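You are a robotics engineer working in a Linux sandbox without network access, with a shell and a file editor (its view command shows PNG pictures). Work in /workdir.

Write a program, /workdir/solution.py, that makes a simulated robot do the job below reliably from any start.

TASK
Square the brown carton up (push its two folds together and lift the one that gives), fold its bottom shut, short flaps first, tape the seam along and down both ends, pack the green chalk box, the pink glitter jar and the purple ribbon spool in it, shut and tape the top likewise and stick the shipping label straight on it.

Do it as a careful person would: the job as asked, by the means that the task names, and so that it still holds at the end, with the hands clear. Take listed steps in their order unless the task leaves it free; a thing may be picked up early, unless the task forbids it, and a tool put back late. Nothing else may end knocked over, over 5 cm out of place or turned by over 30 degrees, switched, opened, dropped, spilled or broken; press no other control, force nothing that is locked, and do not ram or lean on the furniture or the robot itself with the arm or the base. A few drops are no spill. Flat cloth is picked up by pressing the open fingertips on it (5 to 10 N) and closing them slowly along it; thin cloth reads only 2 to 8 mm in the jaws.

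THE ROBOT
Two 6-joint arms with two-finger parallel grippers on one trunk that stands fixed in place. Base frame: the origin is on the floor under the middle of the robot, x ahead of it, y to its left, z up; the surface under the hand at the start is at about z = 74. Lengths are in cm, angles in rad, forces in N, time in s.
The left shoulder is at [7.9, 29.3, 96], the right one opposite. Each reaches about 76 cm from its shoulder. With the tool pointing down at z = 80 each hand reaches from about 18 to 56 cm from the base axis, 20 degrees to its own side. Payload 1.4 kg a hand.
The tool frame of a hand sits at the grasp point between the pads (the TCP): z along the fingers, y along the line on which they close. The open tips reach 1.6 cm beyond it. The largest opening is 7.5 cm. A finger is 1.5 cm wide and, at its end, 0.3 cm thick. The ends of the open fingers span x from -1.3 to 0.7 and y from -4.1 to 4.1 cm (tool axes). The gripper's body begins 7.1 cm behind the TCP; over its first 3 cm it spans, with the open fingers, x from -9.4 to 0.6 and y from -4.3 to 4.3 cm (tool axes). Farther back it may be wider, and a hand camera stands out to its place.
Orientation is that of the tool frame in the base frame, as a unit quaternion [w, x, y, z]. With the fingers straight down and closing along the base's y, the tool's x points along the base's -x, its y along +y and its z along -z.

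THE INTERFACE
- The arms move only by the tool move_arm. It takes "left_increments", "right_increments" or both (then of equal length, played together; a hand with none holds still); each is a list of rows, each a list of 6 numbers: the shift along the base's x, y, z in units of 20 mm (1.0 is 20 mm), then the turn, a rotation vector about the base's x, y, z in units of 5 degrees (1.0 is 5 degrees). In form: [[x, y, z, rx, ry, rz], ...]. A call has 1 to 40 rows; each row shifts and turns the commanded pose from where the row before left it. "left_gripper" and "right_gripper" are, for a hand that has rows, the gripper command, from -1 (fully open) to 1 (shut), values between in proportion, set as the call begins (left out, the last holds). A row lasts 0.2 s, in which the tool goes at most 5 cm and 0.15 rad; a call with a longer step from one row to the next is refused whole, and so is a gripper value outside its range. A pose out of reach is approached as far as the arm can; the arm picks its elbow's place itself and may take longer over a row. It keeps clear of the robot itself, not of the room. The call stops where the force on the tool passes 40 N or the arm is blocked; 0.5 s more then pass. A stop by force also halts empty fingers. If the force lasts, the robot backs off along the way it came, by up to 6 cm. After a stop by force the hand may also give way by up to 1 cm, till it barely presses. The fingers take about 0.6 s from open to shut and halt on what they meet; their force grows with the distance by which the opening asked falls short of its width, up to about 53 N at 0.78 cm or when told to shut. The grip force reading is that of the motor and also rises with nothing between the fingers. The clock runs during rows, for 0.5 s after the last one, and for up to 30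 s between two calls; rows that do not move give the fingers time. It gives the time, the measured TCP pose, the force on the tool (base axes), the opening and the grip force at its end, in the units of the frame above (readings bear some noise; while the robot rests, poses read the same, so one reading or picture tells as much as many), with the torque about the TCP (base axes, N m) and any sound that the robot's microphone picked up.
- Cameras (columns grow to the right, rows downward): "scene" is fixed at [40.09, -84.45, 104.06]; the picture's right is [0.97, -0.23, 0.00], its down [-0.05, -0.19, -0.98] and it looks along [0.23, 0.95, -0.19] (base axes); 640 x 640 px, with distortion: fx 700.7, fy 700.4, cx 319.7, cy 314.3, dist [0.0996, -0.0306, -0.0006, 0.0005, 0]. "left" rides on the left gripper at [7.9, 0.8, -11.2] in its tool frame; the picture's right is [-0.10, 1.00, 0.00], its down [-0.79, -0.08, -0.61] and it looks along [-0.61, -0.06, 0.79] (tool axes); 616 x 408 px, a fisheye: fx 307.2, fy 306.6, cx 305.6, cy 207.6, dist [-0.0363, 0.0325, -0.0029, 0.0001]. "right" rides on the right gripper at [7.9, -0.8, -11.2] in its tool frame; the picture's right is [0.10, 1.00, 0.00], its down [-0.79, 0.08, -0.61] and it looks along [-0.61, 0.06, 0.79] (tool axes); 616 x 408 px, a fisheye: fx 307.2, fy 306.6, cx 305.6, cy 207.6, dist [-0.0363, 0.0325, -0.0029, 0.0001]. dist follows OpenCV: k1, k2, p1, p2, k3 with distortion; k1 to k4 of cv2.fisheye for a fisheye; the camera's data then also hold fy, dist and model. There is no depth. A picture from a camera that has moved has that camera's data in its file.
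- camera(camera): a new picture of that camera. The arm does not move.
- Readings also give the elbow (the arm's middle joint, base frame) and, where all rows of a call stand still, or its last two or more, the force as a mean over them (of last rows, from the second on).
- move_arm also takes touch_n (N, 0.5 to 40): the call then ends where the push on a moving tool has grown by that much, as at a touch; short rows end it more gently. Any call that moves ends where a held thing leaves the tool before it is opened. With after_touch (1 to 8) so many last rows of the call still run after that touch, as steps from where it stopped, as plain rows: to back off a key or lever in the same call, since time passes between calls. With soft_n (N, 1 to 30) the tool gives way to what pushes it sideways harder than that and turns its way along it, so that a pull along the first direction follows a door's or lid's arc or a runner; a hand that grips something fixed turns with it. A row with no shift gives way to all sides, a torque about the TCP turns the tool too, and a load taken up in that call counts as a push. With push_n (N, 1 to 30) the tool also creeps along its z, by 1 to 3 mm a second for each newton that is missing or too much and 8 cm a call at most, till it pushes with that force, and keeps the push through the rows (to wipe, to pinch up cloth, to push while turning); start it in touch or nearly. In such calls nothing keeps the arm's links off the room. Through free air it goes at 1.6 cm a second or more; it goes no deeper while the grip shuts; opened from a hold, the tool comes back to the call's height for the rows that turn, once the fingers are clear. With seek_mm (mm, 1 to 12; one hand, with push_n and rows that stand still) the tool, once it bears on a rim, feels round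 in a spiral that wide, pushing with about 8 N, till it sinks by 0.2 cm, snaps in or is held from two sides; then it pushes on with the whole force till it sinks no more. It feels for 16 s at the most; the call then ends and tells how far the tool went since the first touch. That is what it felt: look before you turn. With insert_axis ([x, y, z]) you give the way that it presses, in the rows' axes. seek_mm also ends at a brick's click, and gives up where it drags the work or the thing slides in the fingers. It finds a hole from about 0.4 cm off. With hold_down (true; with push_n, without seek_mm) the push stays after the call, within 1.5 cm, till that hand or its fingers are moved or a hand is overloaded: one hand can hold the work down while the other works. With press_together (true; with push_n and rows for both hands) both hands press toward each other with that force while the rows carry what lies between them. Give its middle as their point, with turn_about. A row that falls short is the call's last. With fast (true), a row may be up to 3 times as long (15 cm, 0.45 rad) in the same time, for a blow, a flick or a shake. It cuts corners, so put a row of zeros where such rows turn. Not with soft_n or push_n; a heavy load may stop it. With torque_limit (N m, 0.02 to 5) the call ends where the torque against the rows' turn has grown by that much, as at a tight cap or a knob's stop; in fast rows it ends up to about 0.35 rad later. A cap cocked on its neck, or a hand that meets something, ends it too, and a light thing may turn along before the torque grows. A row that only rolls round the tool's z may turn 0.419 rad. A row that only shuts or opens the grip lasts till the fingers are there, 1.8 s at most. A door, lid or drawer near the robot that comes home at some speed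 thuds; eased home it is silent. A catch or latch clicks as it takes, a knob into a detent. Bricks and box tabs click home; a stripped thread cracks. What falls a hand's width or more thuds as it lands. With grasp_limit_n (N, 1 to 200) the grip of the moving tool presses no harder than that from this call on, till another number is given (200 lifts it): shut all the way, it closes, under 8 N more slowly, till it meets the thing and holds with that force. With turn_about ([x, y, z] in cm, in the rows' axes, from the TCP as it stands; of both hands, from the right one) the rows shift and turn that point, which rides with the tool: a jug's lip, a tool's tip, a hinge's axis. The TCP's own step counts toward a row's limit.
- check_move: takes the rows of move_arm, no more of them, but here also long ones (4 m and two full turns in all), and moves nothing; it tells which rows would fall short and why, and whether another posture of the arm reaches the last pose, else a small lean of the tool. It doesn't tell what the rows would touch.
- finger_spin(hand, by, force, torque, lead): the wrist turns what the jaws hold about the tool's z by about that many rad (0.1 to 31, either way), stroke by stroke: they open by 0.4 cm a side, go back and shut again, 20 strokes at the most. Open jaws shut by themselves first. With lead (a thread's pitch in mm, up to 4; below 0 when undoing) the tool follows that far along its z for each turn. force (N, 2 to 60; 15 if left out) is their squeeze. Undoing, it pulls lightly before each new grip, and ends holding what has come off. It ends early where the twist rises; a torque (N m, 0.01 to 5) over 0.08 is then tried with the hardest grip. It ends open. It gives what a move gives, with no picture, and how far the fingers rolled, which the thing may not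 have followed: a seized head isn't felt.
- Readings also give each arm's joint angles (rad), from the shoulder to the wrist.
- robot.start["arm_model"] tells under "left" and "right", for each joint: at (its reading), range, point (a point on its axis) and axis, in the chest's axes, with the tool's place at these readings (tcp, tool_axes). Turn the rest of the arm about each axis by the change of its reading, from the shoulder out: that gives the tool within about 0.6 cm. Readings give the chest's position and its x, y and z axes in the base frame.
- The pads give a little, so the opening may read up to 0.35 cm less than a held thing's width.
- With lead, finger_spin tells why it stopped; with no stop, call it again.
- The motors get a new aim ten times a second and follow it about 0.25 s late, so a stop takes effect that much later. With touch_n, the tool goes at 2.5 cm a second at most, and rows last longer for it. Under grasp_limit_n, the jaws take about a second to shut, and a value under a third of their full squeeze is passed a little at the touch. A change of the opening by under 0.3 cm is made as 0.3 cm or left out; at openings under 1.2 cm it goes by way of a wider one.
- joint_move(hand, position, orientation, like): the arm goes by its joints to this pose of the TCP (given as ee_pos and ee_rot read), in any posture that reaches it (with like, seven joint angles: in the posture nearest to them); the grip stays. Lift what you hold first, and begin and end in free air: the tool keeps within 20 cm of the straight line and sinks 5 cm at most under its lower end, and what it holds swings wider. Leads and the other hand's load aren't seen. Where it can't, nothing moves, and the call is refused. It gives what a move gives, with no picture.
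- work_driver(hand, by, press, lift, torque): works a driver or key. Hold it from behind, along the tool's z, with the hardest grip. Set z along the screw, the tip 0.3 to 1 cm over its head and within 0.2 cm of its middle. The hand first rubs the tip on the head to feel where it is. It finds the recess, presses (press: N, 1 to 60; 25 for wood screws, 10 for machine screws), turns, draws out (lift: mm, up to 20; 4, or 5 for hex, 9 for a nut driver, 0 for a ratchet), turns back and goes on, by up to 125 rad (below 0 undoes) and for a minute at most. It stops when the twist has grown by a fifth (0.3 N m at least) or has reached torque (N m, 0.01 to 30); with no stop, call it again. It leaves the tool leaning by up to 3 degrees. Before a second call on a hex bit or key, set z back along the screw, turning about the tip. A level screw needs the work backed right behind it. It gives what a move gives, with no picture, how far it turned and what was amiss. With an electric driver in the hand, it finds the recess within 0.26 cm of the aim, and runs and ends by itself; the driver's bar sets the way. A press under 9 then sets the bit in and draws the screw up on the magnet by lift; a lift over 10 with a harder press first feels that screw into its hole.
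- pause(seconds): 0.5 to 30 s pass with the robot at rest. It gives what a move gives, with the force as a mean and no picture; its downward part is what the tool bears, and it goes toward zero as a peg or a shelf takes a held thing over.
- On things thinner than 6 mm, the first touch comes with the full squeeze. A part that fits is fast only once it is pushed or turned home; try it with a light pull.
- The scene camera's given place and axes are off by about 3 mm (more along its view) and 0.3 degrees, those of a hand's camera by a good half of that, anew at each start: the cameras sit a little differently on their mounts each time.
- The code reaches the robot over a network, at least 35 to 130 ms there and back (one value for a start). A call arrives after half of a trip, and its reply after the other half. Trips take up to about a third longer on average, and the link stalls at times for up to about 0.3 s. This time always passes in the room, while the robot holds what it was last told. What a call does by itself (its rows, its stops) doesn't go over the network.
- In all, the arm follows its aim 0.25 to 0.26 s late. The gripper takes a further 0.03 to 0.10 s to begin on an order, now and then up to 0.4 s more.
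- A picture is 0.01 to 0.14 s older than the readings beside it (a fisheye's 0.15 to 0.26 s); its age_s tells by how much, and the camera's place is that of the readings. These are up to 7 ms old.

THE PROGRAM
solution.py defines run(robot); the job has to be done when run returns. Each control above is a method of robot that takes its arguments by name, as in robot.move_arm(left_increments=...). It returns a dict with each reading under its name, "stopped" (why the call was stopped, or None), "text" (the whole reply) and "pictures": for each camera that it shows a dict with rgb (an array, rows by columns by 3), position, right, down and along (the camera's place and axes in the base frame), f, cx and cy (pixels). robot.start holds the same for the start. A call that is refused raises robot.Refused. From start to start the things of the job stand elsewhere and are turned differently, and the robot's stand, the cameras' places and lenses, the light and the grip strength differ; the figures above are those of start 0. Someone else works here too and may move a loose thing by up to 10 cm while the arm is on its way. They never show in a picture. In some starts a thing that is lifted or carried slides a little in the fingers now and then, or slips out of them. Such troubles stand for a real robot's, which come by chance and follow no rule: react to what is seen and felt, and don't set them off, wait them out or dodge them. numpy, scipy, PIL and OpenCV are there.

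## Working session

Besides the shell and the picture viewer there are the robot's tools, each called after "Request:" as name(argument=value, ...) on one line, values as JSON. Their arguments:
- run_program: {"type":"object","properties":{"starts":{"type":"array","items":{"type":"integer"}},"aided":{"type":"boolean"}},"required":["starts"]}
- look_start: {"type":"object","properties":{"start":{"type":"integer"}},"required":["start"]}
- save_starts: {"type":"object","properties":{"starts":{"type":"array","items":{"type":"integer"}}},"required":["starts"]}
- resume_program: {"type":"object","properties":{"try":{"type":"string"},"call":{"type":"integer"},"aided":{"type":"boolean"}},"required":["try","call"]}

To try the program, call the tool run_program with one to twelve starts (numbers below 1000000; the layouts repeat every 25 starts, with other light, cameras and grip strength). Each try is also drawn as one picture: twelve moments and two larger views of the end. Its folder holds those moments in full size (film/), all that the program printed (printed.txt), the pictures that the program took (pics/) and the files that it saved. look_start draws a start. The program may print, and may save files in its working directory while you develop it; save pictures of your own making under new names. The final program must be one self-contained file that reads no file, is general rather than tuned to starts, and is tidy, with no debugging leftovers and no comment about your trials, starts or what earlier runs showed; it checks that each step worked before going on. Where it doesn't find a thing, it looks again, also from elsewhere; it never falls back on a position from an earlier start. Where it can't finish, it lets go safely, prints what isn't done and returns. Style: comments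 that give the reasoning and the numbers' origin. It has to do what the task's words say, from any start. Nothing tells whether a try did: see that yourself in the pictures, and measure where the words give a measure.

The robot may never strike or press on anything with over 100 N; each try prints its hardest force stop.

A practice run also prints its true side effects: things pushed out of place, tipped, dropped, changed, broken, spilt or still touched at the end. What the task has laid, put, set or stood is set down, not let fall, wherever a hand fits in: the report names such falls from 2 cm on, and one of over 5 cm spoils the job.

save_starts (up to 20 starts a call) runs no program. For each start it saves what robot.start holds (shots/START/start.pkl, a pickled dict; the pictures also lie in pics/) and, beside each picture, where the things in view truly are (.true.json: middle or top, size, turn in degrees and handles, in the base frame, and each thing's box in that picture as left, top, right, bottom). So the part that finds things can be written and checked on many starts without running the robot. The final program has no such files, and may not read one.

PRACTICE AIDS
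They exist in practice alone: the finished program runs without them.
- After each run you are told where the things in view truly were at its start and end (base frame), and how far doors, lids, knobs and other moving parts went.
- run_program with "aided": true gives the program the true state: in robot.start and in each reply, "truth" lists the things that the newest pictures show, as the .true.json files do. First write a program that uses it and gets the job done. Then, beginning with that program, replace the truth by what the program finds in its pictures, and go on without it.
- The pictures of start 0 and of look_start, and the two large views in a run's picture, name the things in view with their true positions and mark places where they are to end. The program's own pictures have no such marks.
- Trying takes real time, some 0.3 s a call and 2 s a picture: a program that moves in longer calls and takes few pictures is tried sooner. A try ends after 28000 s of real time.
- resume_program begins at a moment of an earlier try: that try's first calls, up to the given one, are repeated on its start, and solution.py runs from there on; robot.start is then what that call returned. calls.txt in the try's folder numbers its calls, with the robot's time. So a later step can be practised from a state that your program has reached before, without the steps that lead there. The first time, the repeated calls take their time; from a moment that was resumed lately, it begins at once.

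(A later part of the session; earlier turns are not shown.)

```bash
cd /workdir && cat src/15_room.py src/35_carton.py src/40_box.py
```

```text
# ---------------------------------------------------------------- keeping clear
# Arms are clouds of balls (x, y, z, radius), measured on pictures of one hand taken by the
# other; everything else is a block: a pose and half sizes.

PALM_BALLS = np.array([(x, y, -7.4, 1.9) for x in (-0.8, -4.3, -7.8) for y in (-2.9, 0, 2.9)]
                      + [(-4.4, 0, z, 3.1) for z in (-10.5, -13.5, -16.5)]
                      + [(-7.5, 0, -10, 2.0), (1, 0, -12.5, 1), (3.5, 0, -12.5, 1), (6, 0, -12.5, 1), (8.7, 0, -12.2, 2.0)])
FINGER_BALLS = np.array([(0.2, 0.1, 1.1, 0.5), (-0.8, 0.1, 1.1, 0.5), (-0.1, 0.3, -0.3, 0.85), (-1.5, 0.3, -0.3, 0.85),
                         (-0.4, 0.7, -2.2, 1.2), (-2.6, 0.7, -2.2, 1.2), (-0.6, 1.2, -5, 1.5), (-3, 1.2, -4.7, 1.5),
                         (-5.6, 1.2, -5.3, 1.5), (-8.1, 1.2, -6, 1.5)])
# The slab that carries both arms, with the margin that the robot keeps from it, their turrets and the table.
FIXED = {"stand": (Pose((2, 0, 86.5)), vec(12.7, 42, 3.5)), "table": (Pose((60, 0, TABLE - 20)), vec(40, 99, 20)),
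         **{side + " turret": (Pose((7, 30 * g, 95)), vec(7, 7, 7)) for side, g in SIDES.items()}}


def hand_balls(gap):
    finger = FINGER_BALLS + (0, gap / 2, 0, 0)
    return np.vstack([finger, finger * (1, -1, 1, 1), PALM_BALLS])


def placed(pose, balls):
    return np.column_stack([pose(balls[:, :3]), balls[:, 3]])


def arm_balls(side, q, hand):
    """The hand's balls (tool frame), placed, then 4 of the wrist, 6 of the forearm and 4 of the upper
    arm. These are fitted to where check_move says that the arms would meet."""
    pose, (_, shoulder, elbow, wrist, hub, _), directions = chain(side, q)
    motor, end = hub + 6 * SIDES[side] * directions[4], wrist + 2 * unit(np.cross(wrist - elbow, directions[2]))
    links = np.vstack([motor, np.linspace(hub, wrist, 3), np.linspace(end, elbow, 7)[1:], np.linspace(elbow, shoulder, 6)[1:-1]])
    return np.vstack([placed(pose, hand), np.column_stack([links, [3.7, 3.8, 4.4, 5.2] + [3.8] * 10])])


def to_block(balls, pose, half):
    beyond = np.abs((balls[:, :3] - pose.p) @ pose.R) - half
    return (np.linalg.norm(np.maximum(beyond, 0), axis=1) + np.minimum(beyond.max(1), 0) - balls[:, 3]).min()


def to_balls(a, b):
    return (cdist(a[:, :3], b[:, :3]) - a[:, 3:] - b[:, 3]).min()


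def from_trunk(balls):
    return min(to_block(balls, *block) for name, block in FIXED.items() if name != "table")


def clearances(rig, side, gap=None, ignore=()):
    """A function of the joint angles: the distances from that arm to the other and to each block."""
    def balls(side, gap):
        return np.vstack([hand_balls(max(rig.gap(side), gap or 0)), rig.arms[side].held])

    other = OTHER[side]
    hand, there = balls(side, gap), arm_balls(other, inverse(other, rig.aim(other))[0], balls(other, 0))
    blocks = [block for name, block in {**FIXED, **rig.room}.items() if name not in ignore]
    if "other arm" in ignore:
        there = there[-1:]

    def distances(q):
        here = arm_balls(side, q, hand)
        # The wrist stays well ahead of the turret's axis and of the robot: else the posture flips.
        wrist = here[len(hand) + 1:len(hand) + 4, :2] - (6, 30 * SIDES[side])
        ahead = min((wrist @ (np.cos(q[0]), -SIDES[side] * np.sin(q[0]))).min() - 9, wrist[0, 0])
        arms = min(to_balls(here, there), to_balls(here[:len(hand)], here[-4:])) - 1
        return np.array([ahead, arms] + [to_block(here[:-4], *block) for block in blocks])

    return distances


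def route(distances, first, last, raised, berth):
    """Joint angles to pass on a free way: straight, else over the top by way of the raised
    postures (one list for each end), else where two random trees meet."""
    # An end that is nearer to something than berth sets its own bound.
    least = np.minimum(berth, np.minimum(distances(first), distances(last)) - 0.2)

    def free(a, b):
        parts = np.linspace(0, 1, int(np.abs(b - a).max() / 0.05) + 2)[1:]
        return all((distances(a + (b - a) * t) >= least).all() for t in np.r_[parts[::-4], parts])

    trees = [[[end]] + [[end, q] for q in ups if free(end, q)] for end, ups in zip((first, last), raised)]
    ways = sorted((a + b[::-1] for a in trees[0] for b in trees[1]), key=lambda way: np.abs(np.diff(way, axis=0)).sum())
    for way in ways:
        if all(free(a, b) for a, b in zip(way, way[1:])):
            return way[1:]
    random = np.random.default_rng(0)
    for k in range(2000):
        mine, others = trees[k % 2], trees[1 - k % 2]
        branch = mine[random.integers(len(mine))]
        q = branch[-1] + random.normal(0, (0.15, 0.2, 0.2, 0.25, 0.25, 0.25)) + 0.15 * (others[0][0] - branch[-1])
        q = np.clip(q, LOW + 0.12, HIGH - 0.12)
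        if q[2] < FORE_BEND + 0.3 or not free(branch[-1], q):
            continue
        mine.append(branch + [q])
        near = min(others, key=lambda b: np.abs(b[-1] - q).max())
        if free(q, near[-1]):
            way = (mine[-1] + near[::-1])[::1 if k % 2 == 0 else -1]
            kept, i = [], 0
            while i < len(way) - 1:
                i = next(j for j in range(len(way) - 1, i, -1) if j == i + 1 or free(way[i], way[j]))
                kept.append(way[i])
            return kept
    raise NoWay("found no free way for an arm")


def eased(rig, side, pose):
    """pose, leaning toward the shoulder as far as the wrist needs: high up it cannot point down."""
    across = np.cross(pose.p - (6, 30 * SIDES[side], 0), Z)
    leans = (pose.turned(rot(across, angle), pose.p) for angle in range(0, 60, 2))
    return next((lean for lean in leans if rig.margin(side, lean) > 0.08), pose)


def ease(rig, side, poses, gap=7.5, ignore=()):
    """How comfortably an arm takes all these poses: the least of its distance from things (cm)
    and its joints' margin (tenths of a rad)."""
    least = 10 * min(rig.margin(side, pose) for pose in poses)
    if least > 0:
        distances = clearances(rig, side, gap, ignore)
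        least = min(least, *(distances(inverse(side, pose)[0]).min() for pose in poses))
    return least


def rise(rig, side, by, **options):
    rig.go(side, *[eased(rig, side, rig.aim(side) + h * Z) for h in np.linspace(0, by, int(by / 3) + 2)[1:]], **options)


def travel(rig, side, pose, gap=None, rest=0, speed=3.2):
    """Takes one hand to pose through free air."""
    def raised(pose):
        q = inverse(side, pose)[0]
        ups = [inverse(side, pose + rise * Z) for rise in (4, 8, 14, 20)]
        return [up for up, margin in ups if margin > 0.1] + [q - (0, tilt, 0, 0, 0, 0) for tilt in (0.25, 0.5)]

    here = rig.aim(side)
    rig.arms[side].trim = np.zeros(6)  # it held for the last posture only
    # 2 cm covers the lag of the soft arms. If the robot finds that too near to itself, a wider way is taken.
    for berth in (2.0, 4.0, 6.0):
        path = [here]
        for q in route(clearances(rig, side, gap), inverse(side, here)[0], inverse(side, pose)[0], (raised(here), raised(pose)), berth):
            path += rig.swing(side, forward(side, q), speed=speed, start=path[-1])
        try:
            rig.play({side: path[1:]}, {side: gap}, rest=rest)
            return rig.catch_up(side)
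        except Halted as why:
            if "would meet" not in str(why):
                raise
            reached = np.argmin([np.abs(inverse(side, step)[0] - rig.arms[side].read).max() for step in path])
            rig.play({side: path[:max(1, reached)][::-1]})
    raise NoWay("an arm would meet the robot")


def back_off(rig):
    """Ends all pushing and takes the hands out of touch; what they carry stays held."""
    def try_step(side, pose):
        with suppress(Halted):
            if rig.margin(side, pose) > 0.03:
                rig.go(side, pose, speed=1)

    for arm in rig.arms.values():
        arm.aim, arm.push, arm.trim = arm.where(), NO_PUSH, np.zeros(6)
    with suppress(Halted):
        rig.play({side: [rig.aim(side)] * 2 for side in SIDES})
    for side, arm in rig.arms.items():
        if not arm.holds and clearances(rig, side)(arm.read)[2:].min() < 1.5:
            with suppress(Halted):
                rig.grip(side, rig.gap(side) + 3, grasp_limit_n=200)
            try_step(side, arm.aim + -3 * arm.aim.R[:, 2])
    for _, side in product(range(7), SIDES):
        if clearances(rig, side)(rig.arms[side].read)[1:].min() < 1.5:
            # Straight up, unless another way leads farther off the robot itself.
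            from_robot = clearances(rig, side, ignore=("table", *rig.room))
            steps = [(eased(rig, side, rig.aim(side) + 3 * unit(way)), unit(way)[2]) for way in product((-1, 0, 1), (-1, 0, 1), (0, 1)) if any(way)]
            try_step(side, max(steps, key=lambda step: min(3, from_robot(inverse(side, step[0])[0])[1:].min()) + step[1])[0])


# ---------------------------------------------------------------- the squared carton
# Its place is a frame on the table under its middle: x along the seams and toward the left
# arm, y toward the robot. Its working end faces up, or, while it lies, the robot.

HALF = vec(10.35, 7.33, 5.28)  # half of the shut carton's outer size
FLAP = 7.0
CREASE = 5.1  # from the middle to the long flaps' creases; the short ones' are 0.4 nearer
OPEN_HALF = CREASE + FLAP


class Carton:
    def __init__(self, place):
        self.place, self.lying, self.shear = place, True, 0.0
        self.flaps = np.zeros(4)  # at the working end: left, right, near, far; 0 is open, 90 shut
        self.taped, self.sealed = False, False  # whether that end is taped, and whether the other is
        self.labelled = False
        self.was = None  # the carton as it was before a move that has not been checked yet

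    def expect(self, **state):
        """Notes what the move that now begins should make of it."""
        self.was = copy(self)
        vars(self).update(state)

    def middle(self):
        return self.place + Z * (HALF[1] * cosd(self.shear) if self.lying else HALF[2] if self.sealed else OPEN_HALF)

    def lid(self):
        """The frame level with the creases of the upper long flaps."""
        return self.middle() + CREASE * Z

    def top(self):
        """The frame on the upper face of the shut flaps."""
        return self.middle() + HALF[2] * Z

    def parts(self):
        body = self.middle() @ Pose(R=rot(X, -90 * self.lying))
        along, across, sheets = 10.3 * X, 7.3 * vec(sind(self.shear), cosd(self.shear), 0), []
        for out, side, crease, angle in zip((along, -along, across, -across), (across, across, along, along),
                                            (4.7, 4.7, CREASE, CREASE), self.flaps):
            sheets.append([out + g * side + z * Z for g in (1, -1) for z in (CREASE, -CREASE)])
            for end, angle in ((1, angle), (-1, 90 * self.sealed)):
                flap = FLAP * (end * Z * cosd(angle) - unit(out) * sind(angle))
                sheets.append([out + g * (side - 0.65 * unit(side)) + end * crease * Z + t * flap for g in (1, -1) for t in (0, 1)])
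        return [(body(sheet), "card") for sheet in sheets]

    def block(self):
        corners = self.place.inv()(np.vstack([sheet for sheet, _ in self.parts()]))
        return self.place @ Pose((corners.max(0) + corners.min(0)) / 2), np.ptp(corners, axis=0) / 2

    def fitted(self, views):
        """A copy with place, shear and flaps corrected to the outline in the views, and how well it fits."""
        def model(x, y, yaw, shear):
            seen.place, seen.shear = flat(x, y, yaw), np.clip(shear, -15, 15)  # it springs back to within 10 degrees
            return seen.parts()

        def with_flap(k, angle):
            seen.flaps[k] = angle
            # A flap that is seen against card only keeps the angle it is meant to have.
            return sum(patch.evidence(seen.parts()) for patch in patches) - 3 * abs(angle - self.flaps[k])

        seen, patches = copy(self), patches_of(views, self.middle().p, 25)
        seen.flaps, seen.was = self.flaps.copy(), None
        (x, y, yaw), before = numbers_of(self.place), self.place
        numbers, _ = fit(patches, model, [(x, y, yaw, self.shear)], vec(3, 3, 10, 8))
        for _ in range(2):
            # On a long way the fit may lose its heading, and the carton may leave the patches.
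            if not alike(flat(*numbers[:3]), before, 3, 15):
                before = seen.place = flat(*numbers[:3])
                patches = patches_of(views, seen.middle().p, 25)
                numbers, _ = fit(patches, model, [(*numbers[:2], yaw + turn, self.shear) for turn in range(-60, 61, 30)], vec(3, 3, 10, 8))
        if not self.lying:
            numbers[2] = 100 + wrap(numbers[2] - 100, 180)  # standing, it looks the same from both sides
        model(*numbers)
        # The short flaps stay shut under a creased long one, and all of them under the tape.
        for k in range(4 if self.taped else 2 * (self.flaps[2:].max() > 20), 4):
            seen.flaps[k] = max(range(-20, 101, 5), key=lambda angle: with_flap(k, angle))
        numbers, quality = fit(patches, model, [numbers], vec(0.7, 0.7, 3, 3))
        model(*numbers)
        return seen, quality


def see_carton(rig, carton):
    """Measures the carton from the fixed camera and from each free hand; returns the pictures.
    Its last move may have failed, so it is also tried as it was before."""
    rig.room["carton"] = carton.block()
    hands = [outlooks(rig, side, carton.middle().p, (37, 45), (35, 55), ["carton"]) for side in SIDES if not rig.arms[side].holds]
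    views = []
    for _ in range(3):
        views = [view for hand in hands for view in islice(hand, 1)] + [rig.look("scene")] + views[:len(hands)]
        for view in views if "gun" in rig.room else ():  # its roll has the card's hue
            view.hide([placed(rig.things["gun"], GUN_BALLS)])
        seen, quality = max((guess.fitted(views) for guess in (carton, carton.was) if guess), key=lambda found: found[1])
        compare(rig, seen, quality, views)  # DEV
        # A true fit agrees in 80 % of the pixels or more. A false one needs all the shear it may have, or the brown floor.
        if quality > 0.75 and abs(seen.shear) < 14 and on_table(rig, seen.place.p[None]) > 0:
            vars(carton).update(vars(seen))
            rig.room["carton"] = carton.block()
            return views
    raise Trouble("the carton does not look as it should")


def confirm(rig, carton):
    """With the hands about to touch it: makes sure that nobody has moved the carton meanwhile."""
    seen, patches = copy(carton), patches_of([rig.look("scene")], carton.middle().p, 25)

    def model(x, y, yaw):
        seen.place = flat(x, y, yaw)
        return seen.parts()

    if patches:
        numbers, quality = fit(patches, model, [numbers_of(carton.place)], vec(3, 3, 10))
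        note("  confirm", numbers - numbers_of(carton.place), quality, agreement(patches, carton.parts()))  # DEV
        if quality > agreement(patches, carton.parts()) + 0.16:
            raise Trouble("the carton has been moved")


# ---------------------------------------------------------------- moving the carton

# Side, splay and flip, as for pinch; in all of them the wide side of the palm is clear of the carton.
FLAP_PINCHES = ([("left", splay, 1) for splay in (120, 130, 135)] + [("right", splay, -1) for splay in (55, 85, 105)]
                + [("right", splay, 1) for splay in (80, 100, 120)])


def pinch(pitch, splay, flip):
    """Tool pose, about the lying carton's middle, that pinches the upper long flap halfway along,
    the fingers pitch degrees off the flap's plane and splay degrees off the crease."""
    lean = vec(0, -cosd(pitch), -sind(pitch))
    return Pose(vec(0, CREASE, 7.15) - 3.5 * lean, axes(X * cosd(splay) + lean * sind(splay), y=flip * np.cross(lean, X)))


def standing_way(rig, carton, place):
    """How a hand takes the lying carton by a flap and stands it on its far end at place: the side
    and the tool's poses, or None. No wrist can turn all of the quarter turn, so the flap bends a
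    little at the start. Hanging from it, the carton sags by some 16 degrees; it lands on its near
    edge and is tipped upright over that, which takes the hand farther."""
    lying, foot = carton.middle(), HALF[2] if carton.sealed else OPEN_HALF
    stood, sag = place @ Pose(R=rot(X, 90)) + foot * Z, (foot + CREASE + 3.5) * sind(16) * place.R[:, 1]
    corners = np.array([(0, y, z) for y in (-foot, OPEN_HALF) for z in (-HALF[1], HALF[1])])

    def tilted(angle):
        return stood.turned(rot(place.R[:, 0], angle - 90), place(HALF[1] * Y))

    def fits(side, pose):
        return rig.margin(side, pose) > 0.06 and from_trunk(arm_balls(side, inverse(side, pose)[0], hand_balls(6))[:-8]) > 1.0

    options = []
    for side, *grasp in FLAP_PINCHES:
        low = next((p for p in range(20, 50, 3) if all(fits(side, lying @ pinch(p, *grasp) + (back * lying.R[:, 1] - 1.8 * Z)) for back in (0, 7))), 0)
        high = next((p for p in range(90, 60, -2) if fits(side, tilted(p) @ pinch(0, *grasp) + (sag + 4 * Z))
                     and fits(side, stood @ pinch(p - 90, *grasp) + 4 * Z)), 0)
        if low and high:
            options.append((2 * high - low, low, high, side, grasp))
    for _, low, high, side, grasp in sorted(options, reverse=True):
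        first, level, lift = lying @ pinch(low, *grasp), (0.6 - 3.5 * sind(low)) * Z, []
        for t in np.linspace(0, 1, 21)[1:]:
            pose = lying.toward(tilted(high) + sag, t)
            pose += (TABLE + 4.0 * min(1, 2 * t) - pose(corners)[:, 2].min()) * Z
            lift.append(pose @ pinch(low * max(0, 1 - 1.5 * t) ** 1.5, *grasp))
        if all(rig.margin(side, pose) > 0.02 for pose in lift):
            note("  stand", low, high, side, grasp)  # DEV
            return side, [first + (7 * lying.R[:, 1] + level), first + level, first + Z, *lift,
                          tilted(high) @ pinch(0, *grasp), stood @ pinch(high - 90, *grasp)]
    return None


def stand_up(rig, carton, places):
    """Stands the carton up at the first of the places that a hand can manage."""
    for place in places:
        if way := standing_way(rig, carton, place):
            break
    else:
        raise Trouble("no hand can stand the carton up")
    side, (before, around, shut, *lift, on_edge, stood) = way
    park(rig, OTHER[side])
    travel(rig, side, before, gap=6.0)
    confirm(rig, carton)
    rig.go(side, around, speed=1.2)
    rig.go(side, shut, speed=0.6, gap=0, rest=1)
    st(rig, 'shut', side)  # DEV
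    carton.expect(place=place, lying=False)
    rig.play({side: lift})
    rig.go(side, on_edge, stood, speed=0.7)
    rig.grip(side, 4)
    rig.shift(side, -2 * stood.R[:, 2], speed=1)
    rise(rig, side, 7, speed=1.2)


def flap_grips(height):
    """Pinches, in the standing carton's frame, of the near long flap whose crease is at that height."""
    return [Pose((x, 7.15, height + FLAP - 2.3), aslant(bearing, lean)) for lean in (0, 10, -10, 20, -20) for x in (0, -4, 4) for bearing in (0, 180)]


def carry_carton(rig, carton, goal):
    """Pinches the near long flap of the open carton and takes the carton toward goal, as far as the
    wrist can turn, with its far edge just trailing on the table."""
    park(rig, "left")
    for part in (1, 0.6, 0.35):
        way = [carton.place.toward(goal, t) for t in np.linspace(0, part, 16)]
        score, grip = max(((min(0.8, ease(rig, "right", [pose @ grip for pose in way[::5]], 5, ["carton"])), grip)
                           for grip in flap_grips(carton.lid().p[2] - TABLE)), key=lambda option: option[0])
        if score > 0.3:
            break
    else:
        raise Trouble("the right hand cannot reach the carton's flap")
    travel(rig, "right", eased(rig, "right", way[0] @ grip + 6 * Z), gap=5.0)
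    confirm(rig, carton)
    rig.go("right", way[0] @ grip, speed=1.2)
    rig.grip("right", 0)
    carton.expect(place=way[-1])
    rig.play({"right": [pose @ grip + 0.8 * Z for pose in way] + [way[-1] @ grip]})
    rig.grip("right", 4.0)
    rise(rig, "right", 6)


def pivot_grip(side, lying, out=0.0):
    """Tool pose, about a point of an end wall, that touches it with one corner of one fingertip;
    the finger's edges stand off by some 20 degrees, or a crease would catch on them."""
    splay, pitch, roll, tip = ((72, 30, 30, (0.7, -2.3, 1.6)) if side == "right" else
                               (29, 120, 148, (-1.3, -2.3, 1.6)) if lying else (29, 90, 212, (-1.3, 2.3, 1.6)))
    inward = -SIDES[side] * X
    fingers = inward * cosd(splay) - (Y * cosd(pitch) + Z * sind(pitch)) * sind(splay)
    return tip_at(-(HALF[0] + out) * inward, axes(fingers, x=inward) @ rot(Z, roll), vec(*tip))


def turning_way(carton, goal):
    """Where the line between the two pivots is as the carton is taken, lifted and set down at goal.
    The pivots lie to the robot's side of its middle, so that its weight turns it."""
    hold, foot = (vec(3.4, 0), -HALF[[2, 1]]) if carton.lying else (vec(4.5, -0.5), -vec(HALF[1], OPEN_HALF))
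    first = carton.middle() @ Pose((0, *hold))
    high = TABLE + np.hypot(*(hold - foot)) + 1.2
    last = goal @ Pose((0, -hold[1], hold[0] - foot[0] - 0.3))
    return first, first + (high - first.p[2]) * Z, last + (high - last.p[2]) * Z, last


def quarter_turn(rig, carton, goal):
    """Lifts the carton between two fingertips set on its end walls: it swings a quarter turn,
    top away from the robot, and is set down so. Two fingers a side would bind and slip."""
    (first, high, over, last), lying = turning_way(carton, goal), carton.lying

    def carry(pose, speed, squeeze=6.0, rest=0):
        ends = {side: pose @ pivot_grip(side, lying, -0.3) for side in SIDES}
        count = int(np.linalg.norm(ends["left"].p - rig.aim("left").p) / speed) + 3
        rig.play({side: [rig.aim(side).toward(ends[side], (k + 1) / count) for k in range(count)] for side in SIDES},
                 pushes={side: squeeze * (0.08 * Z - g * pose.R[:, 0]) for side, g in SIDES.items()}, rest=rest)
        showpivots(rig, pose)  # DEV

    for side in SIDES:
        travel(rig, side, first @ pivot_grip(side, lying, 3), gap=4.0)
    confirm(rig, carton)
    carry(first, 0.5, 0)
    carry(first, 0.5)
    carton.expect(place=goal, lying=not lying, flaps=np.zeros(4), taped=False, sealed=True)
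    carry(high, 0.4, rest=4)
    carry(over, 0.8)
    carry(last, 0.4)
    carry(last, 0.5, 0)
    rig.play({side: rig.line(side, last @ pivot_grip(side, lying, 3), speed=0.7) for side in SIDES})
```

```bash
cd /workdir && cat tools/dry.py && cat src/80_plan.py | sed -n 1,110p && cat tools/exp_all.py && sed -n 1,139p src/dev.py | cut -c1-170 | grep -n "^def \|^class "
```

```text
exec(open('/workdir/tools/dev.py').read())
class Fake:
    n=0; truth={}; ever={}
    def pause(s,**k): return {}
def _dry_send(self,told,gaps=None,**o):
    for s in told:
        a=self.arms[s]; a.read=a.joints(a.aim)[0]
        if gaps and gaps.get(s) is not None: self.reply[s+'_finger_gap']=max(gaps[s],GRIPGAP.get(s,0))
    self.robot.n+=1; ROWS[0]+=len(told[s])
GRIPGAP={}; ROWS=[0]
Rig.send=_dry_send
def _dry_play(self,paths,gaps=None,*a,**o):
    out=''
    for s,P in paths.items():
        m=min(self.arms[s].joints(p)[1] for p in P); d=clearances(self,s,(gaps or {}).get(s))
        D=np.min([d(inverse(s,p)[0]) for p in P[::2]+P[-1:]],0); names=['ahead','arm']+list({**FIXED,**self.room})
        bad=[f'{n}={v:.1f}' for n,v in zip(names,D) if v<DRY_MIN[0] and n not in DRY_IGNORE]
        if m<DRY_MIN[1] or bad: out+=f' {s[0]} m={m:.2f} '+' '.join(bad)
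        F=np.asarray((o.get('pushes') or (a and a[0]) or {}).get(s,self.arms[s].push),float); q=inverse(s,P[-1])[0]; e=(self.arms[s].load(q,F)/STIFFNESS)[:4]
        if np.abs(e).max()>0.105: out+=f' {s[0]} e={np.round(e,2).tolist()}'
    if out:
        import inspect; f=[x for x in inspect.stack()[1:7] if x.function not in('go','shift','grip','travel','_dry_play','rise')][0]
        print(f'  dry#{self.robot.n} {f.function}:{f.lineno}',out)
    return _play(self,paths,gaps,*a,**o)
DRY_MIN=[0.5,0.03]; DRY_IGNORE={'table'}
Rig.play=_dry_play
def _folder(run): return sorted(glob.glob(f'/workdir/runs/{run}*'),key=len)[0]
def dry_job(ck):
    run,name=ck.split(':'); n,o=pickle.load(open(_folder(run)+f'/ckpt_{name}.pkl','rb')); job,OFFSET[:],ever=_rich(o)
    upgrade(job); job.rig.robot=Fake(); job.rig.sounds=''; job.rig.robot.ever=ever; return job
def old_rig(ck):
    run,name=ck.split(':'); n,o=pickle.load(open(_folder(run)+f'/ckpt_{name}.pkl','rb')); rig,S=_rich(o)
    rig.robot=Fake(); rig.things={}; rig.scene_error=Pose()
    for a in rig.arms.values(): a.holds=None
    return rig
def st(*a,**k): pass
note0=note
def note(*a):
    if not (a and (isinstance(a[0],dict) or str(a[0]).startswith("#"))): note0(*a)
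true_box=lambda rig: Pose()
showerr=showpivots=showbox=checkpoint=dump_views=showgun=showitem=showlabel=showflat=angles_=compare=st
def surveyed(k,run='066'):
    rig=old_rig(f'{run}_start{k}:raw'); V,M=load_views(f'/workdir/runs/{run}_start{k}/survey.pkl',rig.arms); f=f'/tmp/cal2_{run}_{k}.pkl'
    if os.path.exists(f):
        errs,poses,c,rig.scene_error=_rich(pickle.load(open(f,'rb')))
        for a,e in zip(rig.arms.values(),errs): a.error=e
        for v,p in zip(V,poses): v.pose=p
        put(rig,'flat carton',c)
    else:
        assert calibrated(rig,M['carton'],V); pickle.dump(_plain(([a.error for a in rig.arms.values()],[v.pose for v in V],rig.things['flat carton'],rig.scene_error)),open(f,'wb'))
    return rig,V,M['truth']
TRUE={**NAMES,'gun':'blue tape gun','feeder':'shipping label'}
def true_pose(T,n):
    if n=='flat carton': return true_flat(T)
    t=T.get(TRUE.get(n))
    if t is None: return None
    p=flat(*t['centre'][:2],t['yaw']+90*(n=='feeder'))
    return p@Pose((14.15,-5.05,0)) if n=='gun' else p
def topdown(rig,swept=None,marks=(),S=5,zmax=90):
    im=np.full((80*S,150*S,3),255,np.uint8); px=lambda p:(int((60-p[1])*S),int((90-p[0])*S))
    if swept is not None:
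        for b in sorted(swept,key=lambda b:-(b[2]-b[3])):
            h=b[2]-b[3]-TABLE
            if h<zmax-TABLE: c=int(np.clip(120+h*9,120,245)); cv2.circle(im,px(b),max(1,int(b[3]*S)),(255,c,c),-1)
    for n,(p,h) in {**rig.room,'table':(rig.things['table'],vec(*TABLE_HALF,0))}.items():
        cv2.polylines(im,[cv2.convexHull(np.array([px(q) for q in p(cuboid(-h,h))],np.int32))],True,(0,0,0),1); cv2.putText(im,n[:5],px(p.p),0,0.4,(0,0,160))
    for p,c in marks: cv2.circle(im,px(p),2,c,-1)
    for g in (1,-1): cv2.circle(im,px((6,30*g)),7*S,(0,0,0))
    for x in range(20,90,10): cv2.putText(im,str(x),px((x,60)),0,0.35,(0,120,0))
    for y in range(-80,60,10): cv2.putText(im,str(y),px((11,y)),0,0.35,(0,120,0))
    return im
def truth_of(k):
    import json; T={}
    for f in glob.glob(f'/workdir/shots/{k}/pics/*.true.json'):
        d=json.load(open(f)); T.update({t['name'].replace('brown carton ',''):t for t in (d if isinstance(d,list) else next(v for v in d.values() if isinstance(v,list)))})
    return T
Rig.catch_up=lambda s,side: None


# ---------------------------------------------------------------- where to work
# Each stage needs both arms in certain poses round the carton. Its place is chosen so that these
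# are in easy reach and clear of the feeder and the leaflet; loose things in the way are moved.

STAYING = "feeder", "label", "leaflet"


def dots(block):
    """A block as points, for measuring its distance from other blocks."""
    pose, half = block
    points = np.array(list(product(*[np.linspace(-h, h, int(h / 2) + 2) for h in half])))
    return np.column_stack([pose(points), np.zeros(len(points))])


def on_table(rig, points):
    """How far the outermost of the points is inside the table's edges."""
    return (TABLE_HALF - np.abs(rig.things["table"].inv()(points)[:, :2])).min()


def judge(rig, tools, solids):
    """For tools (side, pose, the hand's balls) and solid blocks: how well they fit in, as for ease
    but less a little for each loose thing in the way, and the balls that they take up."""
    margin = 10 * min(rig.margin(side, pose) for side, pose, _ in tools)
    if margin < 0:
        return margin - 9, None
    arms = np.vstack([arm_balls(side, inverse(side, pose)[0], hand)[:-4] for side, pose, hand in tools])
    swept = np.vstack([arms, *map(dots, solids)])
    room = min(from_trunk(arms), *(to_block(swept, *rig.room[name]) for name in STAYING))
    crowd = sum(to_block(swept, *rig.room[name]) < 1.5 for name in ("gun", *ITEMS) if name in rig.room)
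    return min(margin, room / 2, 1.2) - 0.08 * crowd, swept


def choose(what, options):
    """options: (score, balls, place). The best place and its balls."""
    score, swept, place = max(options, key=lambda option: option[0], default=(0, None, None))
    if swept is None:
        raise Trouble(f"there is no room to {what}")
    note("  place to", what, numbers_of(place), score)  # DEV
    return place, swept


def work_needs(place, sealed):
    """What shutting the bottom and turning the carton over takes, or, once that is sealed, the top and the label."""
    hand, carton = hand_balls(4), Carton(place)
    carton.lying, carton.sealed = False, sealed
    lid, with_gun = carton.lid(), np.vstack([hand, placed(WORK_GRIP.inv(), GUN_BALLS)])
    left = [*(long_flap_tool(g, angle) for g in (1, -1) for angle in (0, 76)), BRACE, holding_tool(0, 34), holding_tool(7.5, 34)]
    tools = [("left", lid @ pose, hand) for pose in left]
    tools += [(side, lid @ short_flap_tool(side, angle)[0], hand) for side in SIDES for angle in (0, OVERBEND)]
    tools += [("right", lid @ gun_tool(*at), with_gun) for at in ((-15, TAIL, -10), (-AT_WALL, 1, -10), (AT_WALL, TAIL, 55), (15, 3, 27))]
    if sealed:
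        tools += [("left", lid @ pinched(x, LABEL_Y, 1) @ label_grip(0), hand) for x in (3, 8)]
        tools += [("right", lid @ thumb(x, 0), hand) for x in (-3.5, 3.5)]
    else:
        for carton.lying in (False, True):
            tools += [(side, pose @ pivot_grip(side, carton.lying, out), hand) for side in SIDES for pose in turning_way(carton, place)[::3] for out in (0, 3)]
    return tools, [(place + 9 * Z, vec(HALF[0], HALF[1] if sealed else 12, 9))]


def choose_work(rig, sealed):
    """The seam points at the left arm, at about 137 degrees: only then do gun and left hand pass each other."""
    options, peeling, best = [], list(peelings(rig)), vec(50, -14.5) if sealed else vec(46.5, -13)
    for dx, dy, yaw in product(np.arange(-4, 4.1, 1), np.arange(-6, 6.1, 1.5), (134, 137, 140)):
        place = flat(*best + (dx, dy), yaw)
        score, swept = judge(rig, *work_needs(place, sealed))
        if sealed:
            score -= 0.6 * max(0, 0.6 - best_peeling(peeling, (place + HALF[2] * Z, HALF))[0])
        overhang = max(0, 0.5 - on_table(rig, place(cuboid(-HALF, HALF))))
        options.append((score - 0.3 * overhang - 0.03 * np.hypot(dx, dy) - 0.02 * abs(yaw - 137), swept, place))
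    return choose("fold and tape", options)


def open_block(place):
    """The block that the carton takes up with its bottom shut and its top open."""
    return place + 8.7 * Z, vec(*HALF[:2], 8.7)


def choose_packing(rig, works):
    options, hand = [], hand_balls(6)
    for x, y, yaw in product(range(36, 52, 2), range(-12, 5, 2), range(30, 80, 10)):
        place = flat(x, y, yaw)
        tools = [("left", place @ pose + h * Z, hand) for pose in PACKED.values() for h in (0, 11)]
        if min(rig.margin(*tool[:2]) for tool in tools) > 0:
            way = [work.toward(place, t) for work in works for t in (0.33, 0.67, 1)]
            tools += [("right", max((pose @ grip for grip in flap_grips(HALF[2] + CREASE)[::5]), key=lambda tool: rig.margin("right", tool)), hand)
                      for pose in way[:4]]
            score, swept = judge(rig, tools, map(open_block, way[:5]))
            overhang = max(0, 2.5 - on_table(rig, place(cuboid(-HALF, HALF) / 2)))
            options.append((score - 0.3 * overhang - 0.01 * np.hypot(x - 42, y + 4) - 0.003 * abs(yaw - 50), swept, place))
    return choose("pack", options)


def squaring_needs(place):
    tools = [("left", place @ fold_tool("left", FOLD + out, up), hand_balls(0)) for out, up in ((0, 0), (0.9, -0.5), (0.9, 3.5), (4, 1), (8, 10))]
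    tools += [("right", place @ fold_tool("right", -FOLD - 0.9, up), hand_balls(1)) for up in (-0.5, 3.5)]
    tools += [("right", place @ rising_fold(angle), hand_balls(3)) for angle in (45, 90, 125)]
    return tools, [block_at("flat carton", place), (place @ Pose((12, 0, 11)), vec(14, 12.1, 3.5))]


def free_spots(rig, swept, blocks):
    """Places for a thing to pack, clear of swept and the blocks. The table's near left corner
    comes first: there may be little room."""
    corner = rig.things["table"]((6 - TABLE_HALF[0], TABLE_HALF[1] - 6, 0))
    for x, y in sorted(product(range(24, 62, 2), range(-24, 46, 2)), key=lambda at: np.hypot(at[0] - max(corner[0], 32), at[1] - min(corner[1], 32))):
        spot = vec(x, y, TABLE + 1.5, 2.6)[None]
        if on_table(rig, spot[:, :3]) > 4 and min(to_block(spot, *block) for block in blocks) > 3 and (swept is None or to_balls(swept, spot) > 2):
            yield x, y

def experiment(robot):
    job=Job(Rig(Counted(robot))); steps(job,0,12)
8:def note(*a): print(*[round(float(x), 2) if isinstance(x, (float, np.floating)) else x for x in a], file=_log, flush=True)
11:class Counted:
24:def _send2(self, told, gaps=None, **o):
35:def _play2(self, paths, *a, **o):
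41:def st(rig, tag='', *sides):
45:def flapstr(T):
49:def angles_(rig): note('     ', flapstr(rig.robot.truth))
50:def checkpoint(name, job):
54:def _plain(o):
59:def _rich(o):
65:def upgrade(job):
70:def restore(robot):
74:def true_flat(T):
78:def showflat(rig, tag=''):
81:def dump_views(path, views, **more):
83:def load_views(path, arms=None):
91:def true_box(rig):
101:def showbox(rig,tag=''):
104:def showpivots(rig,pose):
109:def compare(rig,carton,quality,views):
115:def showitem(rig,name,side='left'):
118:def showerr(rig,name,now):
123:def showgun(rig,grip):
126:def showlabel(rig,L):
129:def trouble_note(e):
131:def step_note(job, what):
136:def steps(job, first, last): work(job, STEPS[first:last])
137:def run(robot):
```

```bash
cd /workdir && for s in 108 109 131 132 136 106 146 149 129; do echo == $s; grep -h "behind" runs/104_start$s/log.txt | cut -c1-75 | head -24; done 2>&1 | head -120
```

```text
== 108
  #187 9 behind -0.2 -0.2 F 2.7 2.8 box 44.8 -13.5 86.1 yaw 138 z (0 0 -10)
  #188 22 behind 0.3 0.6 F 3.1 3.5 box 44.8 -13.5 86.1 yaw 138 z (0 0 -10) 
  #189 35 behind 0.6 1.0 F 3.7 4.7 box 44.8 -13.5 86.1 yaw 138 z (0 0 -10) 
  #190 35 behind 0.4 0.5 F 4.2 5.3 box 44.8 -13.6 86.1 yaw 138 z (0 0 -10) 
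  #191 45 behind 0.4 0.1 F 4.7 5.4 box 44.8 -13.6 86.1 yaw 138 z (0 0 -10) 
  #192 58 behind 0.1 -0.4 F 4.8 4.9 box 44.8 -13.6 86.1 yaw 138 z (0 0 -10)
  #193 75 behind 0.4 -0.4 F 5.3 4.4 box 45.1 -14.0 86.1 yaw 138 z (0 0 -10)
  #194 105 behind -0.9 -0.6 F 4.2 3.6 box 45.3 -14.1 86.1 yaw 138 z (0 0 -1
  #195 138 behind 1.0 -0.6 F 5.4 2.9 box 45.3 -14.1 86.1 yaw 138 z (0 0 -10
  #196 138 behind 1.0 -0.6 F 6.0 2.2 box 45.3 -14.1 86.1 yaw 138 z (0 0 -10
  #197 138 behind 1.0 -0.6 F 6.0 1.5 box 45.4 -14.0 86.2 yaw 138 z (0 0 -10
  #461 9 behind -0.2 -0.3 F 2.8 2.6 box 48.2 -19.6 79.2 yaw 137 z (0 0 10) 
  #462 22 behind 0.4 0.6 F 3.2 3.4 box 48.2 -19.6 79.2 yaw 137 z (0 0 10) w
  #463 35 behind 0.4 1.3 F 3.7 5.0 box 48.2 -19.6 79.2 yaw 137 z (0 0 10) w
  #464 35 behind 0.4 0.5 F 4.2 5.5 box 48.2 -19.6 79.2 yaw 137 z (0 0 10) w
  #465 45 behind 0.6 0.4 F 4.9 6.0 box 48.2 -19.6 79.2 yaw 137 z (0 0 10) w
  #466 58 behind -0.1 -0.8 F 4.8 5.1 box 48.2 -19.6 79.2 yaw 137 z (0 0 10)
  #467 75 behind 0.5 -0.7 F 5.4 4.3 box 48.6 -20.1 79.2 yaw 138 z (0 0 10) 
  #468 105 behind -0.9 -0.3 F 4.4 3.9 box 48.9 -20.3 79.2 yaw 137 z (0 0 10
  #469 138 behind 1.4 -0.4 F 6.0 3.5 box 48.9 -20.3 79.2 yaw 137 z (0 0 10)
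  #470 138 behind 1.4 -0.4 F 6.0 3.0 box 48.9 -20.3 79.2 yaw 137 z (0 0 10)
  #471 138 behind 1.4 -0.3 F 6.0 2.6 box 48.9 -20.3 79.2 yaw 137 z (0 0 10)
== 109
  #163 9 behind -0.1 -0.3 F 2.9 2.7 box 44.7 -12.9 86.1 yaw 137 z (0 0 -10)
  #164 22 behind 0.3 0.6 F 3.2 3.4 box 44.7 -13.0 86.1 yaw 136 z (0 0 -10) 
  #165 35 behind 0.5 1.3 F 3.8 4.9 box 44.7 -13.0 86.1 yaw 136 z (0 0 -10) 
  #166 35 behind 0.5 0.8 F 4.4 5.8 box 44.7 -13.0 86.1 yaw 136 z (0 0 -10) 
  #167 45 behind 0.3 -0.2 F 4.7 5.6 box 44.7 -13.0 86.1 yaw 136 z (0 0 -10)
  #168 58 behind -0.1 -0.5 F 4.5 4.9 box 44.7 -13.1 86.1 yaw 136 z (0 0 -10
  #169 75 behind 0.6 -0.5 F 5.3 4.3 box 45.1 -13.6 86.1 yaw 137 z (0 0 -10)
  #170 105 behind -0.8 -0.7 F 4.3 3.4 box 45.4 -13.8 86.1 yaw 137 z (0 0 -1
  #171 138 behind 1.2 -0.8 F 5.7 2.5 box 45.5 -13.7 86.1 yaw 137 z (0 0 -10
  #172 138 behind 1.2 -0.7 F 6.0 1.6 box 45.5 -13.7 86.2 yaw 138 z (0 0 -10
  #173 138 behind 1.1 -0.5 F 6.0 1.0 box 45.5 -13.6 86.2 yaw 138 z (0 0 -10
  #494 9 behind -0.1 -0.3 F 2.8 2.7 box 49.4 -15.1 79.2 yaw 136 z (0 0 10) 
  #495 22 behind 0.3 0.5 F 3.2 3.3 box 49.4 -15.1 79.2 yaw 136 z (0 0 10) w
  #496 35 behind 0.5 1.2 F 3.8 4.8 box 49.4 -15.1 79.2 yaw 136 z (0 0 10) w
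  #497 35 behind 0.3 0.8 F 4.2 5.7 box 49.4 -15.1 79.2 yaw 135 z (0 0 10) w
  #498 45 behind 0.1 -0.3 F 4.3 5.3 box 49.4 -15.1 79.2 yaw 135 z (0 0 10) 
  #499 58 behind 0.1 -0.5 F 4.4 4.8 box 49.4 -15.1 79.2 yaw 135 z (0 0 10) 
  #500 75 behind 0.4 -0.4 F 4.9 4.3 box 49.5 -15.6 79.2 yaw 137 z (0 0 10) 
  #501 105 behind -1.3 -0.3 F 3.4 3.9 box 49.5 -15.6 79.2 yaw 137 z (0 0 10
  #502 138 behind 0.4 -0.6 F 3.8 3.2 box 49.5 -15.6 79.2 yaw 137 z (0 0 10)
== 131
  #220 9 behind -0.1 -0.3 F 2.9 2.7 box 44.7 -13.0 86.1 yaw 137 z (0 0 -10)
  #221 22 behind 0.4 0.6 F 3.4 3.4 box 44.7 -13.0 86.1 yaw 137 z (0 0 -10) 
  #222 35 behind 0.3 1.1 F 3.8 4.7 box 44.7 -13.0 86.1 yaw 137 z (0 0 -10) 
  #223 35 behind 0.2 0.5 F 4.1 5.4 box 44.7 -13.1 86.1 yaw 137 z (0 0 -10) 
  #224 45 behind 0.1 -0.2 F 4.2 5.1 box 44.7 -13.1 86.1 yaw 137 z (0 0 -10)
  #225 58 behind 0.3 -0.4 F 4.5 4.7 box 44.7 -13.1 86.1 yaw 137 z (0 0 -10)
  #226 75 behind 0.6 -0.5 F 5.2 4.1 box 44.9 -13.4 86.1 yaw 137 z (0 0 -10)
  #227 105 behind -1.1 -0.5 F 3.9 3.5 box 45.0 -13.4 86.1 yaw 136 z (0 0 -1
  #228 138 behind 0.6 -0.5 F 4.7 2.9 box 45.0 -13.4 86.1 yaw 137 z (0 0 -10
  #527 9 behind -0.2 -0.3 F 2.8 2.7 box 49.5 -16.3 79.3 yaw 136 z (0 0 10) 
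  #528 22 behind 0.2 0.6 F 3.0 3.4 box 49.5 -16.3 79.3 yaw 136 z (0 0 10) w
  #529 35 behind 0.4 0.9 F 3.5 4.5 box 49.5 -16.3 79.3 yaw 136 z (0 0 10) w
  #530 35 behind 0.2 0.4 F 3.7 5.0 box 49.5 -16.4 79.3 yaw 135 z (0 0 10) w
  #531 45 behind 0.2 -0.1 F 3.9 4.9 box 49.5 -16.4 79.2 yaw 135 z (0 0 10) 
  #532 58 behind 0.1 -0.5 F 4.1 4.3 box 49.5 -16.4 79.2 yaw 135 z (0 0 10) 
  #533 75 behind 0.5 -0.3 F 4.7 4.0 box 49.5 -16.4 79.2 yaw 135 z (0 0 10) 
  #534 105 behind 0.2 -0.3 F 4.9 3.6 box 49.5 -16.4 79.2 yaw 135 z (0 0 10)
  #535 138 behind 0.3 -0.2 F 5.2 3.4 box 49.4 -16.5 79.2 yaw 136 z (0 0 10)
== 132
  #250 9 behind 0.0 -0.0 F 3.1 3.0 box 45.8 -13.7 86.1 yaw 136 z (0 0 -10) 
  #251 22 behind 0.6 0.7 F 3.7 3.8 box 45.9 -13.7 86.1 yaw 136 z (0 0 -10) 
  #252 35 behind 0.6 1.3 F 4.5 5.4 box 45.9 -13.8 86.1 yaw 137 z (0 0 -10) 
  #253 35 behind 0.6 0.5 F 5.2 6.0 box 45.9 -13.8 86.1 yaw 137 z (0 0 -10) 
  #254 45 behind 0.6 0.6 F 6.0 6.7 box 45.9 -13.8 86.1 yaw 137 z (0 0 -10) 
  #255 58 behind 0.6 0.7 F 6.6 7.5 box 46.0 -13.9 86.1 yaw 137 z (0 0 -10) 
  #256 75 behind 1.3 -0.0 F 8.2 7.5 box 46.7 -14.9 86.1 yaw 137 z (0 0 -10)
  #257 75 behind 1.4 -0.1 F 8.5 7.4 box 46.7 -14.9 86.1 yaw 137 z (0 0 -10)
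  #258 75 behind 1.4 -0.1 F 8.5 7.2 box 46.7 -14.9 86.1 yaw 137 z (0 0 -10)
  #259 105 behind -1.2 -1.9 F 6.0 5.7 box 46.4 -14.9 86.1 yaw 137 z (0 0 -1
  #260 138 behind 0.9 -0.8 F 6.0 4.8 box 46.4 -14.7 86.1 yaw 138 z (0 0 -10
  #261 138 behind 0.9 -0.8 F 6.0 3.9 box 46.4 -14.7 86.1 yaw 138 z (0 0 -10
  #262 138 behind 0.9 -0.8 F 6.0 2.9 box 46.4 -14.7 86.1 yaw 138 z (0 0 -10
  #587 9 behind 0.2 -0.3 F 3.3 2.6 box 48.9 -15.0 79.3 yaw 136 z (0 0 10) w
  #588 22 behind 0.7 0.5 F 4.2 3.2 box 48.9 -15.0 79.3 yaw 136 z (0 0 10) w
  #589 35 behind 0.6 1.3 F 4.9 4.8 box 49.0 -15.0 79.3 yaw 137 z (0 0 10) w
  #590 35 behind 0.5 0.7 F 5.5 5.6 box 48.9 -15.0 79.3 yaw 136 z (0 0 10) w
  #591 45 behind -0.0 -0.1 F 5.4 5.5 box 48.9 -15.0 79.3 yaw 136 z (0 0 10)
  #592 58 behind -0.2 -0.3 F 5.2 5.1 box 48.9 -15.2 79.3 yaw 138 z (0 0 10)
  #593 75 behind 0.2 -0.6 F 5.4 4.3 box 49.1 -15.4 79.2 yaw 139 z (0 0 10) 
  #594 105 behind -1.6 -0.4 F 3.9 3.9 box 49.1 -15.4 79.2 yaw 138 z (0 0 10
  #595 138 behind 0.2 -0.6 F 4.2 3.2 box 49.1 -15.4 79.2 yaw 138 z (0 0 10)
== 136
  #221 9 behind -0.0 -0.4 F 3.0 2.5 box 46.1 -16.5 86.1 yaw 137 z (0 0 -10)
  #222 22 behind 0.4 0.5 F 3.5 3.1 box 46.0 -16.6 86.1 yaw 136 z (0 0 -10) 
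  #223 35 behind 0.4 1.1 F 4.0 4.4 box 46.1 -16.6 86.1 yaw 137 z (0 0 -10) 
  #224 35 behind 0.4 0.7 F 4.5 5.2 box 46.1 -16.6 86.1 yaw 137 z (0 0 -10) 
  #225 45 behind 0.5 0.6 F 5.1 5.9 box 46.1 -16.6 86.1 yaw 137 z (0 0 -10) 
  #226 58 behind 0.2 -0.3 F 5.4 5.6 box 46.1 -16.7 86.1 yaw 137 z (0 0 -10)
  #227 75 behind 0.2 -0.2 F 5.6 5.4 box 46.3 -16.9 86.1 yaw 137 z (0 0 -10)
  #228 105 behind -1.3 -0.4 F 4.1 4.9 box 46.5 -17.1 86.1 yaw 136 z (0 0 -1
  #229 138 behind 0.3 -0.7 F 4.5 4.1 box 46.5 -17.1 86.1 yaw 136 z (0 0 -10
  #571 9 behind -0.0 -0.4 F 3.0 2.5 box 49.8 -16.3 79.2 yaw 137 z (0 0 10) 
  #572 22 behind 0.3 0.5 F 3.3 3.1 box 49.8 -16.3 79.2 yaw 137 z (0 0 10) w
  #573 35 behind 0.7 1.3 F 4.1 4.6 box 49.8 -16.3 79.2 yaw 137 z (0 0 10) w
  #574 35 behind 0.5 0.9 F 4.7 5.7 box 49.8 -16.3 79.2 yaw 137 z (0 0 10) w
  #575 45 behind 0.2 0.3 F 5.0 6.0 box 49.8 -16.3 79.2 yaw 137 z (0 0 10) w
  #576 58 behind -0.1 -0.5 F 4.9 5.4 box 49.8 -16.3 79.2 yaw 137 z (0 0 10)
  #577 75 behind 0.2 -0.5 F 5.2 4.7 box 49.8 -16.4 79.2 yaw 137 z (0 0 10) 
  #578 105 behind -1.0 -0.3 F 4.0 4.3 box 49.9 -16.4 79.2 yaw 137 z (0 0 10
  #579 138 behind -0.1 -0.4 F 3.9 3.8 box 49.9 -16.4 79.2 yaw 137 z (0 0 10
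== 106
  #216 9 behind 0.1 -0.4 F 3.1 2.5 box 44.6 -11.7 86.1 yaw 138 z (0 0 -10) 
  #217 22 behind 0.5 0.4 F 3.7 3.0 box 44.6 -11.7 86.1 yaw 138 z (0 0 -10) 
  #218 35 behind 0.5 1.2 F 4.3 4.4 box 44.6 -11.7 86.1 yaw 138 z (0 0 -10) 
  #219 35 behind 0.3 1.0 F 4.7 5.6 box 44.6 -11.7 86.1 yaw 138 z (0 0 -10) 
  #220 35 behind 0.3 0.1 F 5.0 5.7 box 44.6 -11.7 86.1 yaw 138 z (0 0 -10) 
  #221 45 behind 0.0 -0.3 F 5.0 5.3 box 44.6 -11.7 86.1 yaw 138 z (0 0 -10)
  #222 58 behind 0.2 -0.3 F 5.2 4.9 box 44.6 -11.8 86.1 yaw 138 z (0 0 -10)
  #223 75 behind 0.4 -0.3 F 5.7 4.5 box 44.9 -12.2 86.1 yaw 139 z (0 0 -10)
  #224 105 behind -1.4 -0.5 F 4.2 3.9 box 45.0 -12.2 86.1 yaw 138 z (0 0 -1
  #225 138 behind 0.6 -0.8 F 4.9 3.0 box 45.0 -12.2 86.1 yaw 138 z (0 0 -10
  #506 9 behind -0.1 -0.1 F 2.8 2.8 box 49.6 -15.7 79.2 yaw 137 z (0 0 10) 
  #507 22 behind 0.3 0.7 F 3.2 3.7 box 49.6 -15.8 79.2 yaw 136 z (0 0 10) w
  #508 35 behind 0.5 1.3 F 3.7 5.2 box 49.6 -15.8 79.2 yaw 136 z (0 0 10) w
  #509 35 behind 0.2 0.7 F 4.0 6.1 box 49.5 -15.8 79.2 yaw 136 z (0 0 10) w
```

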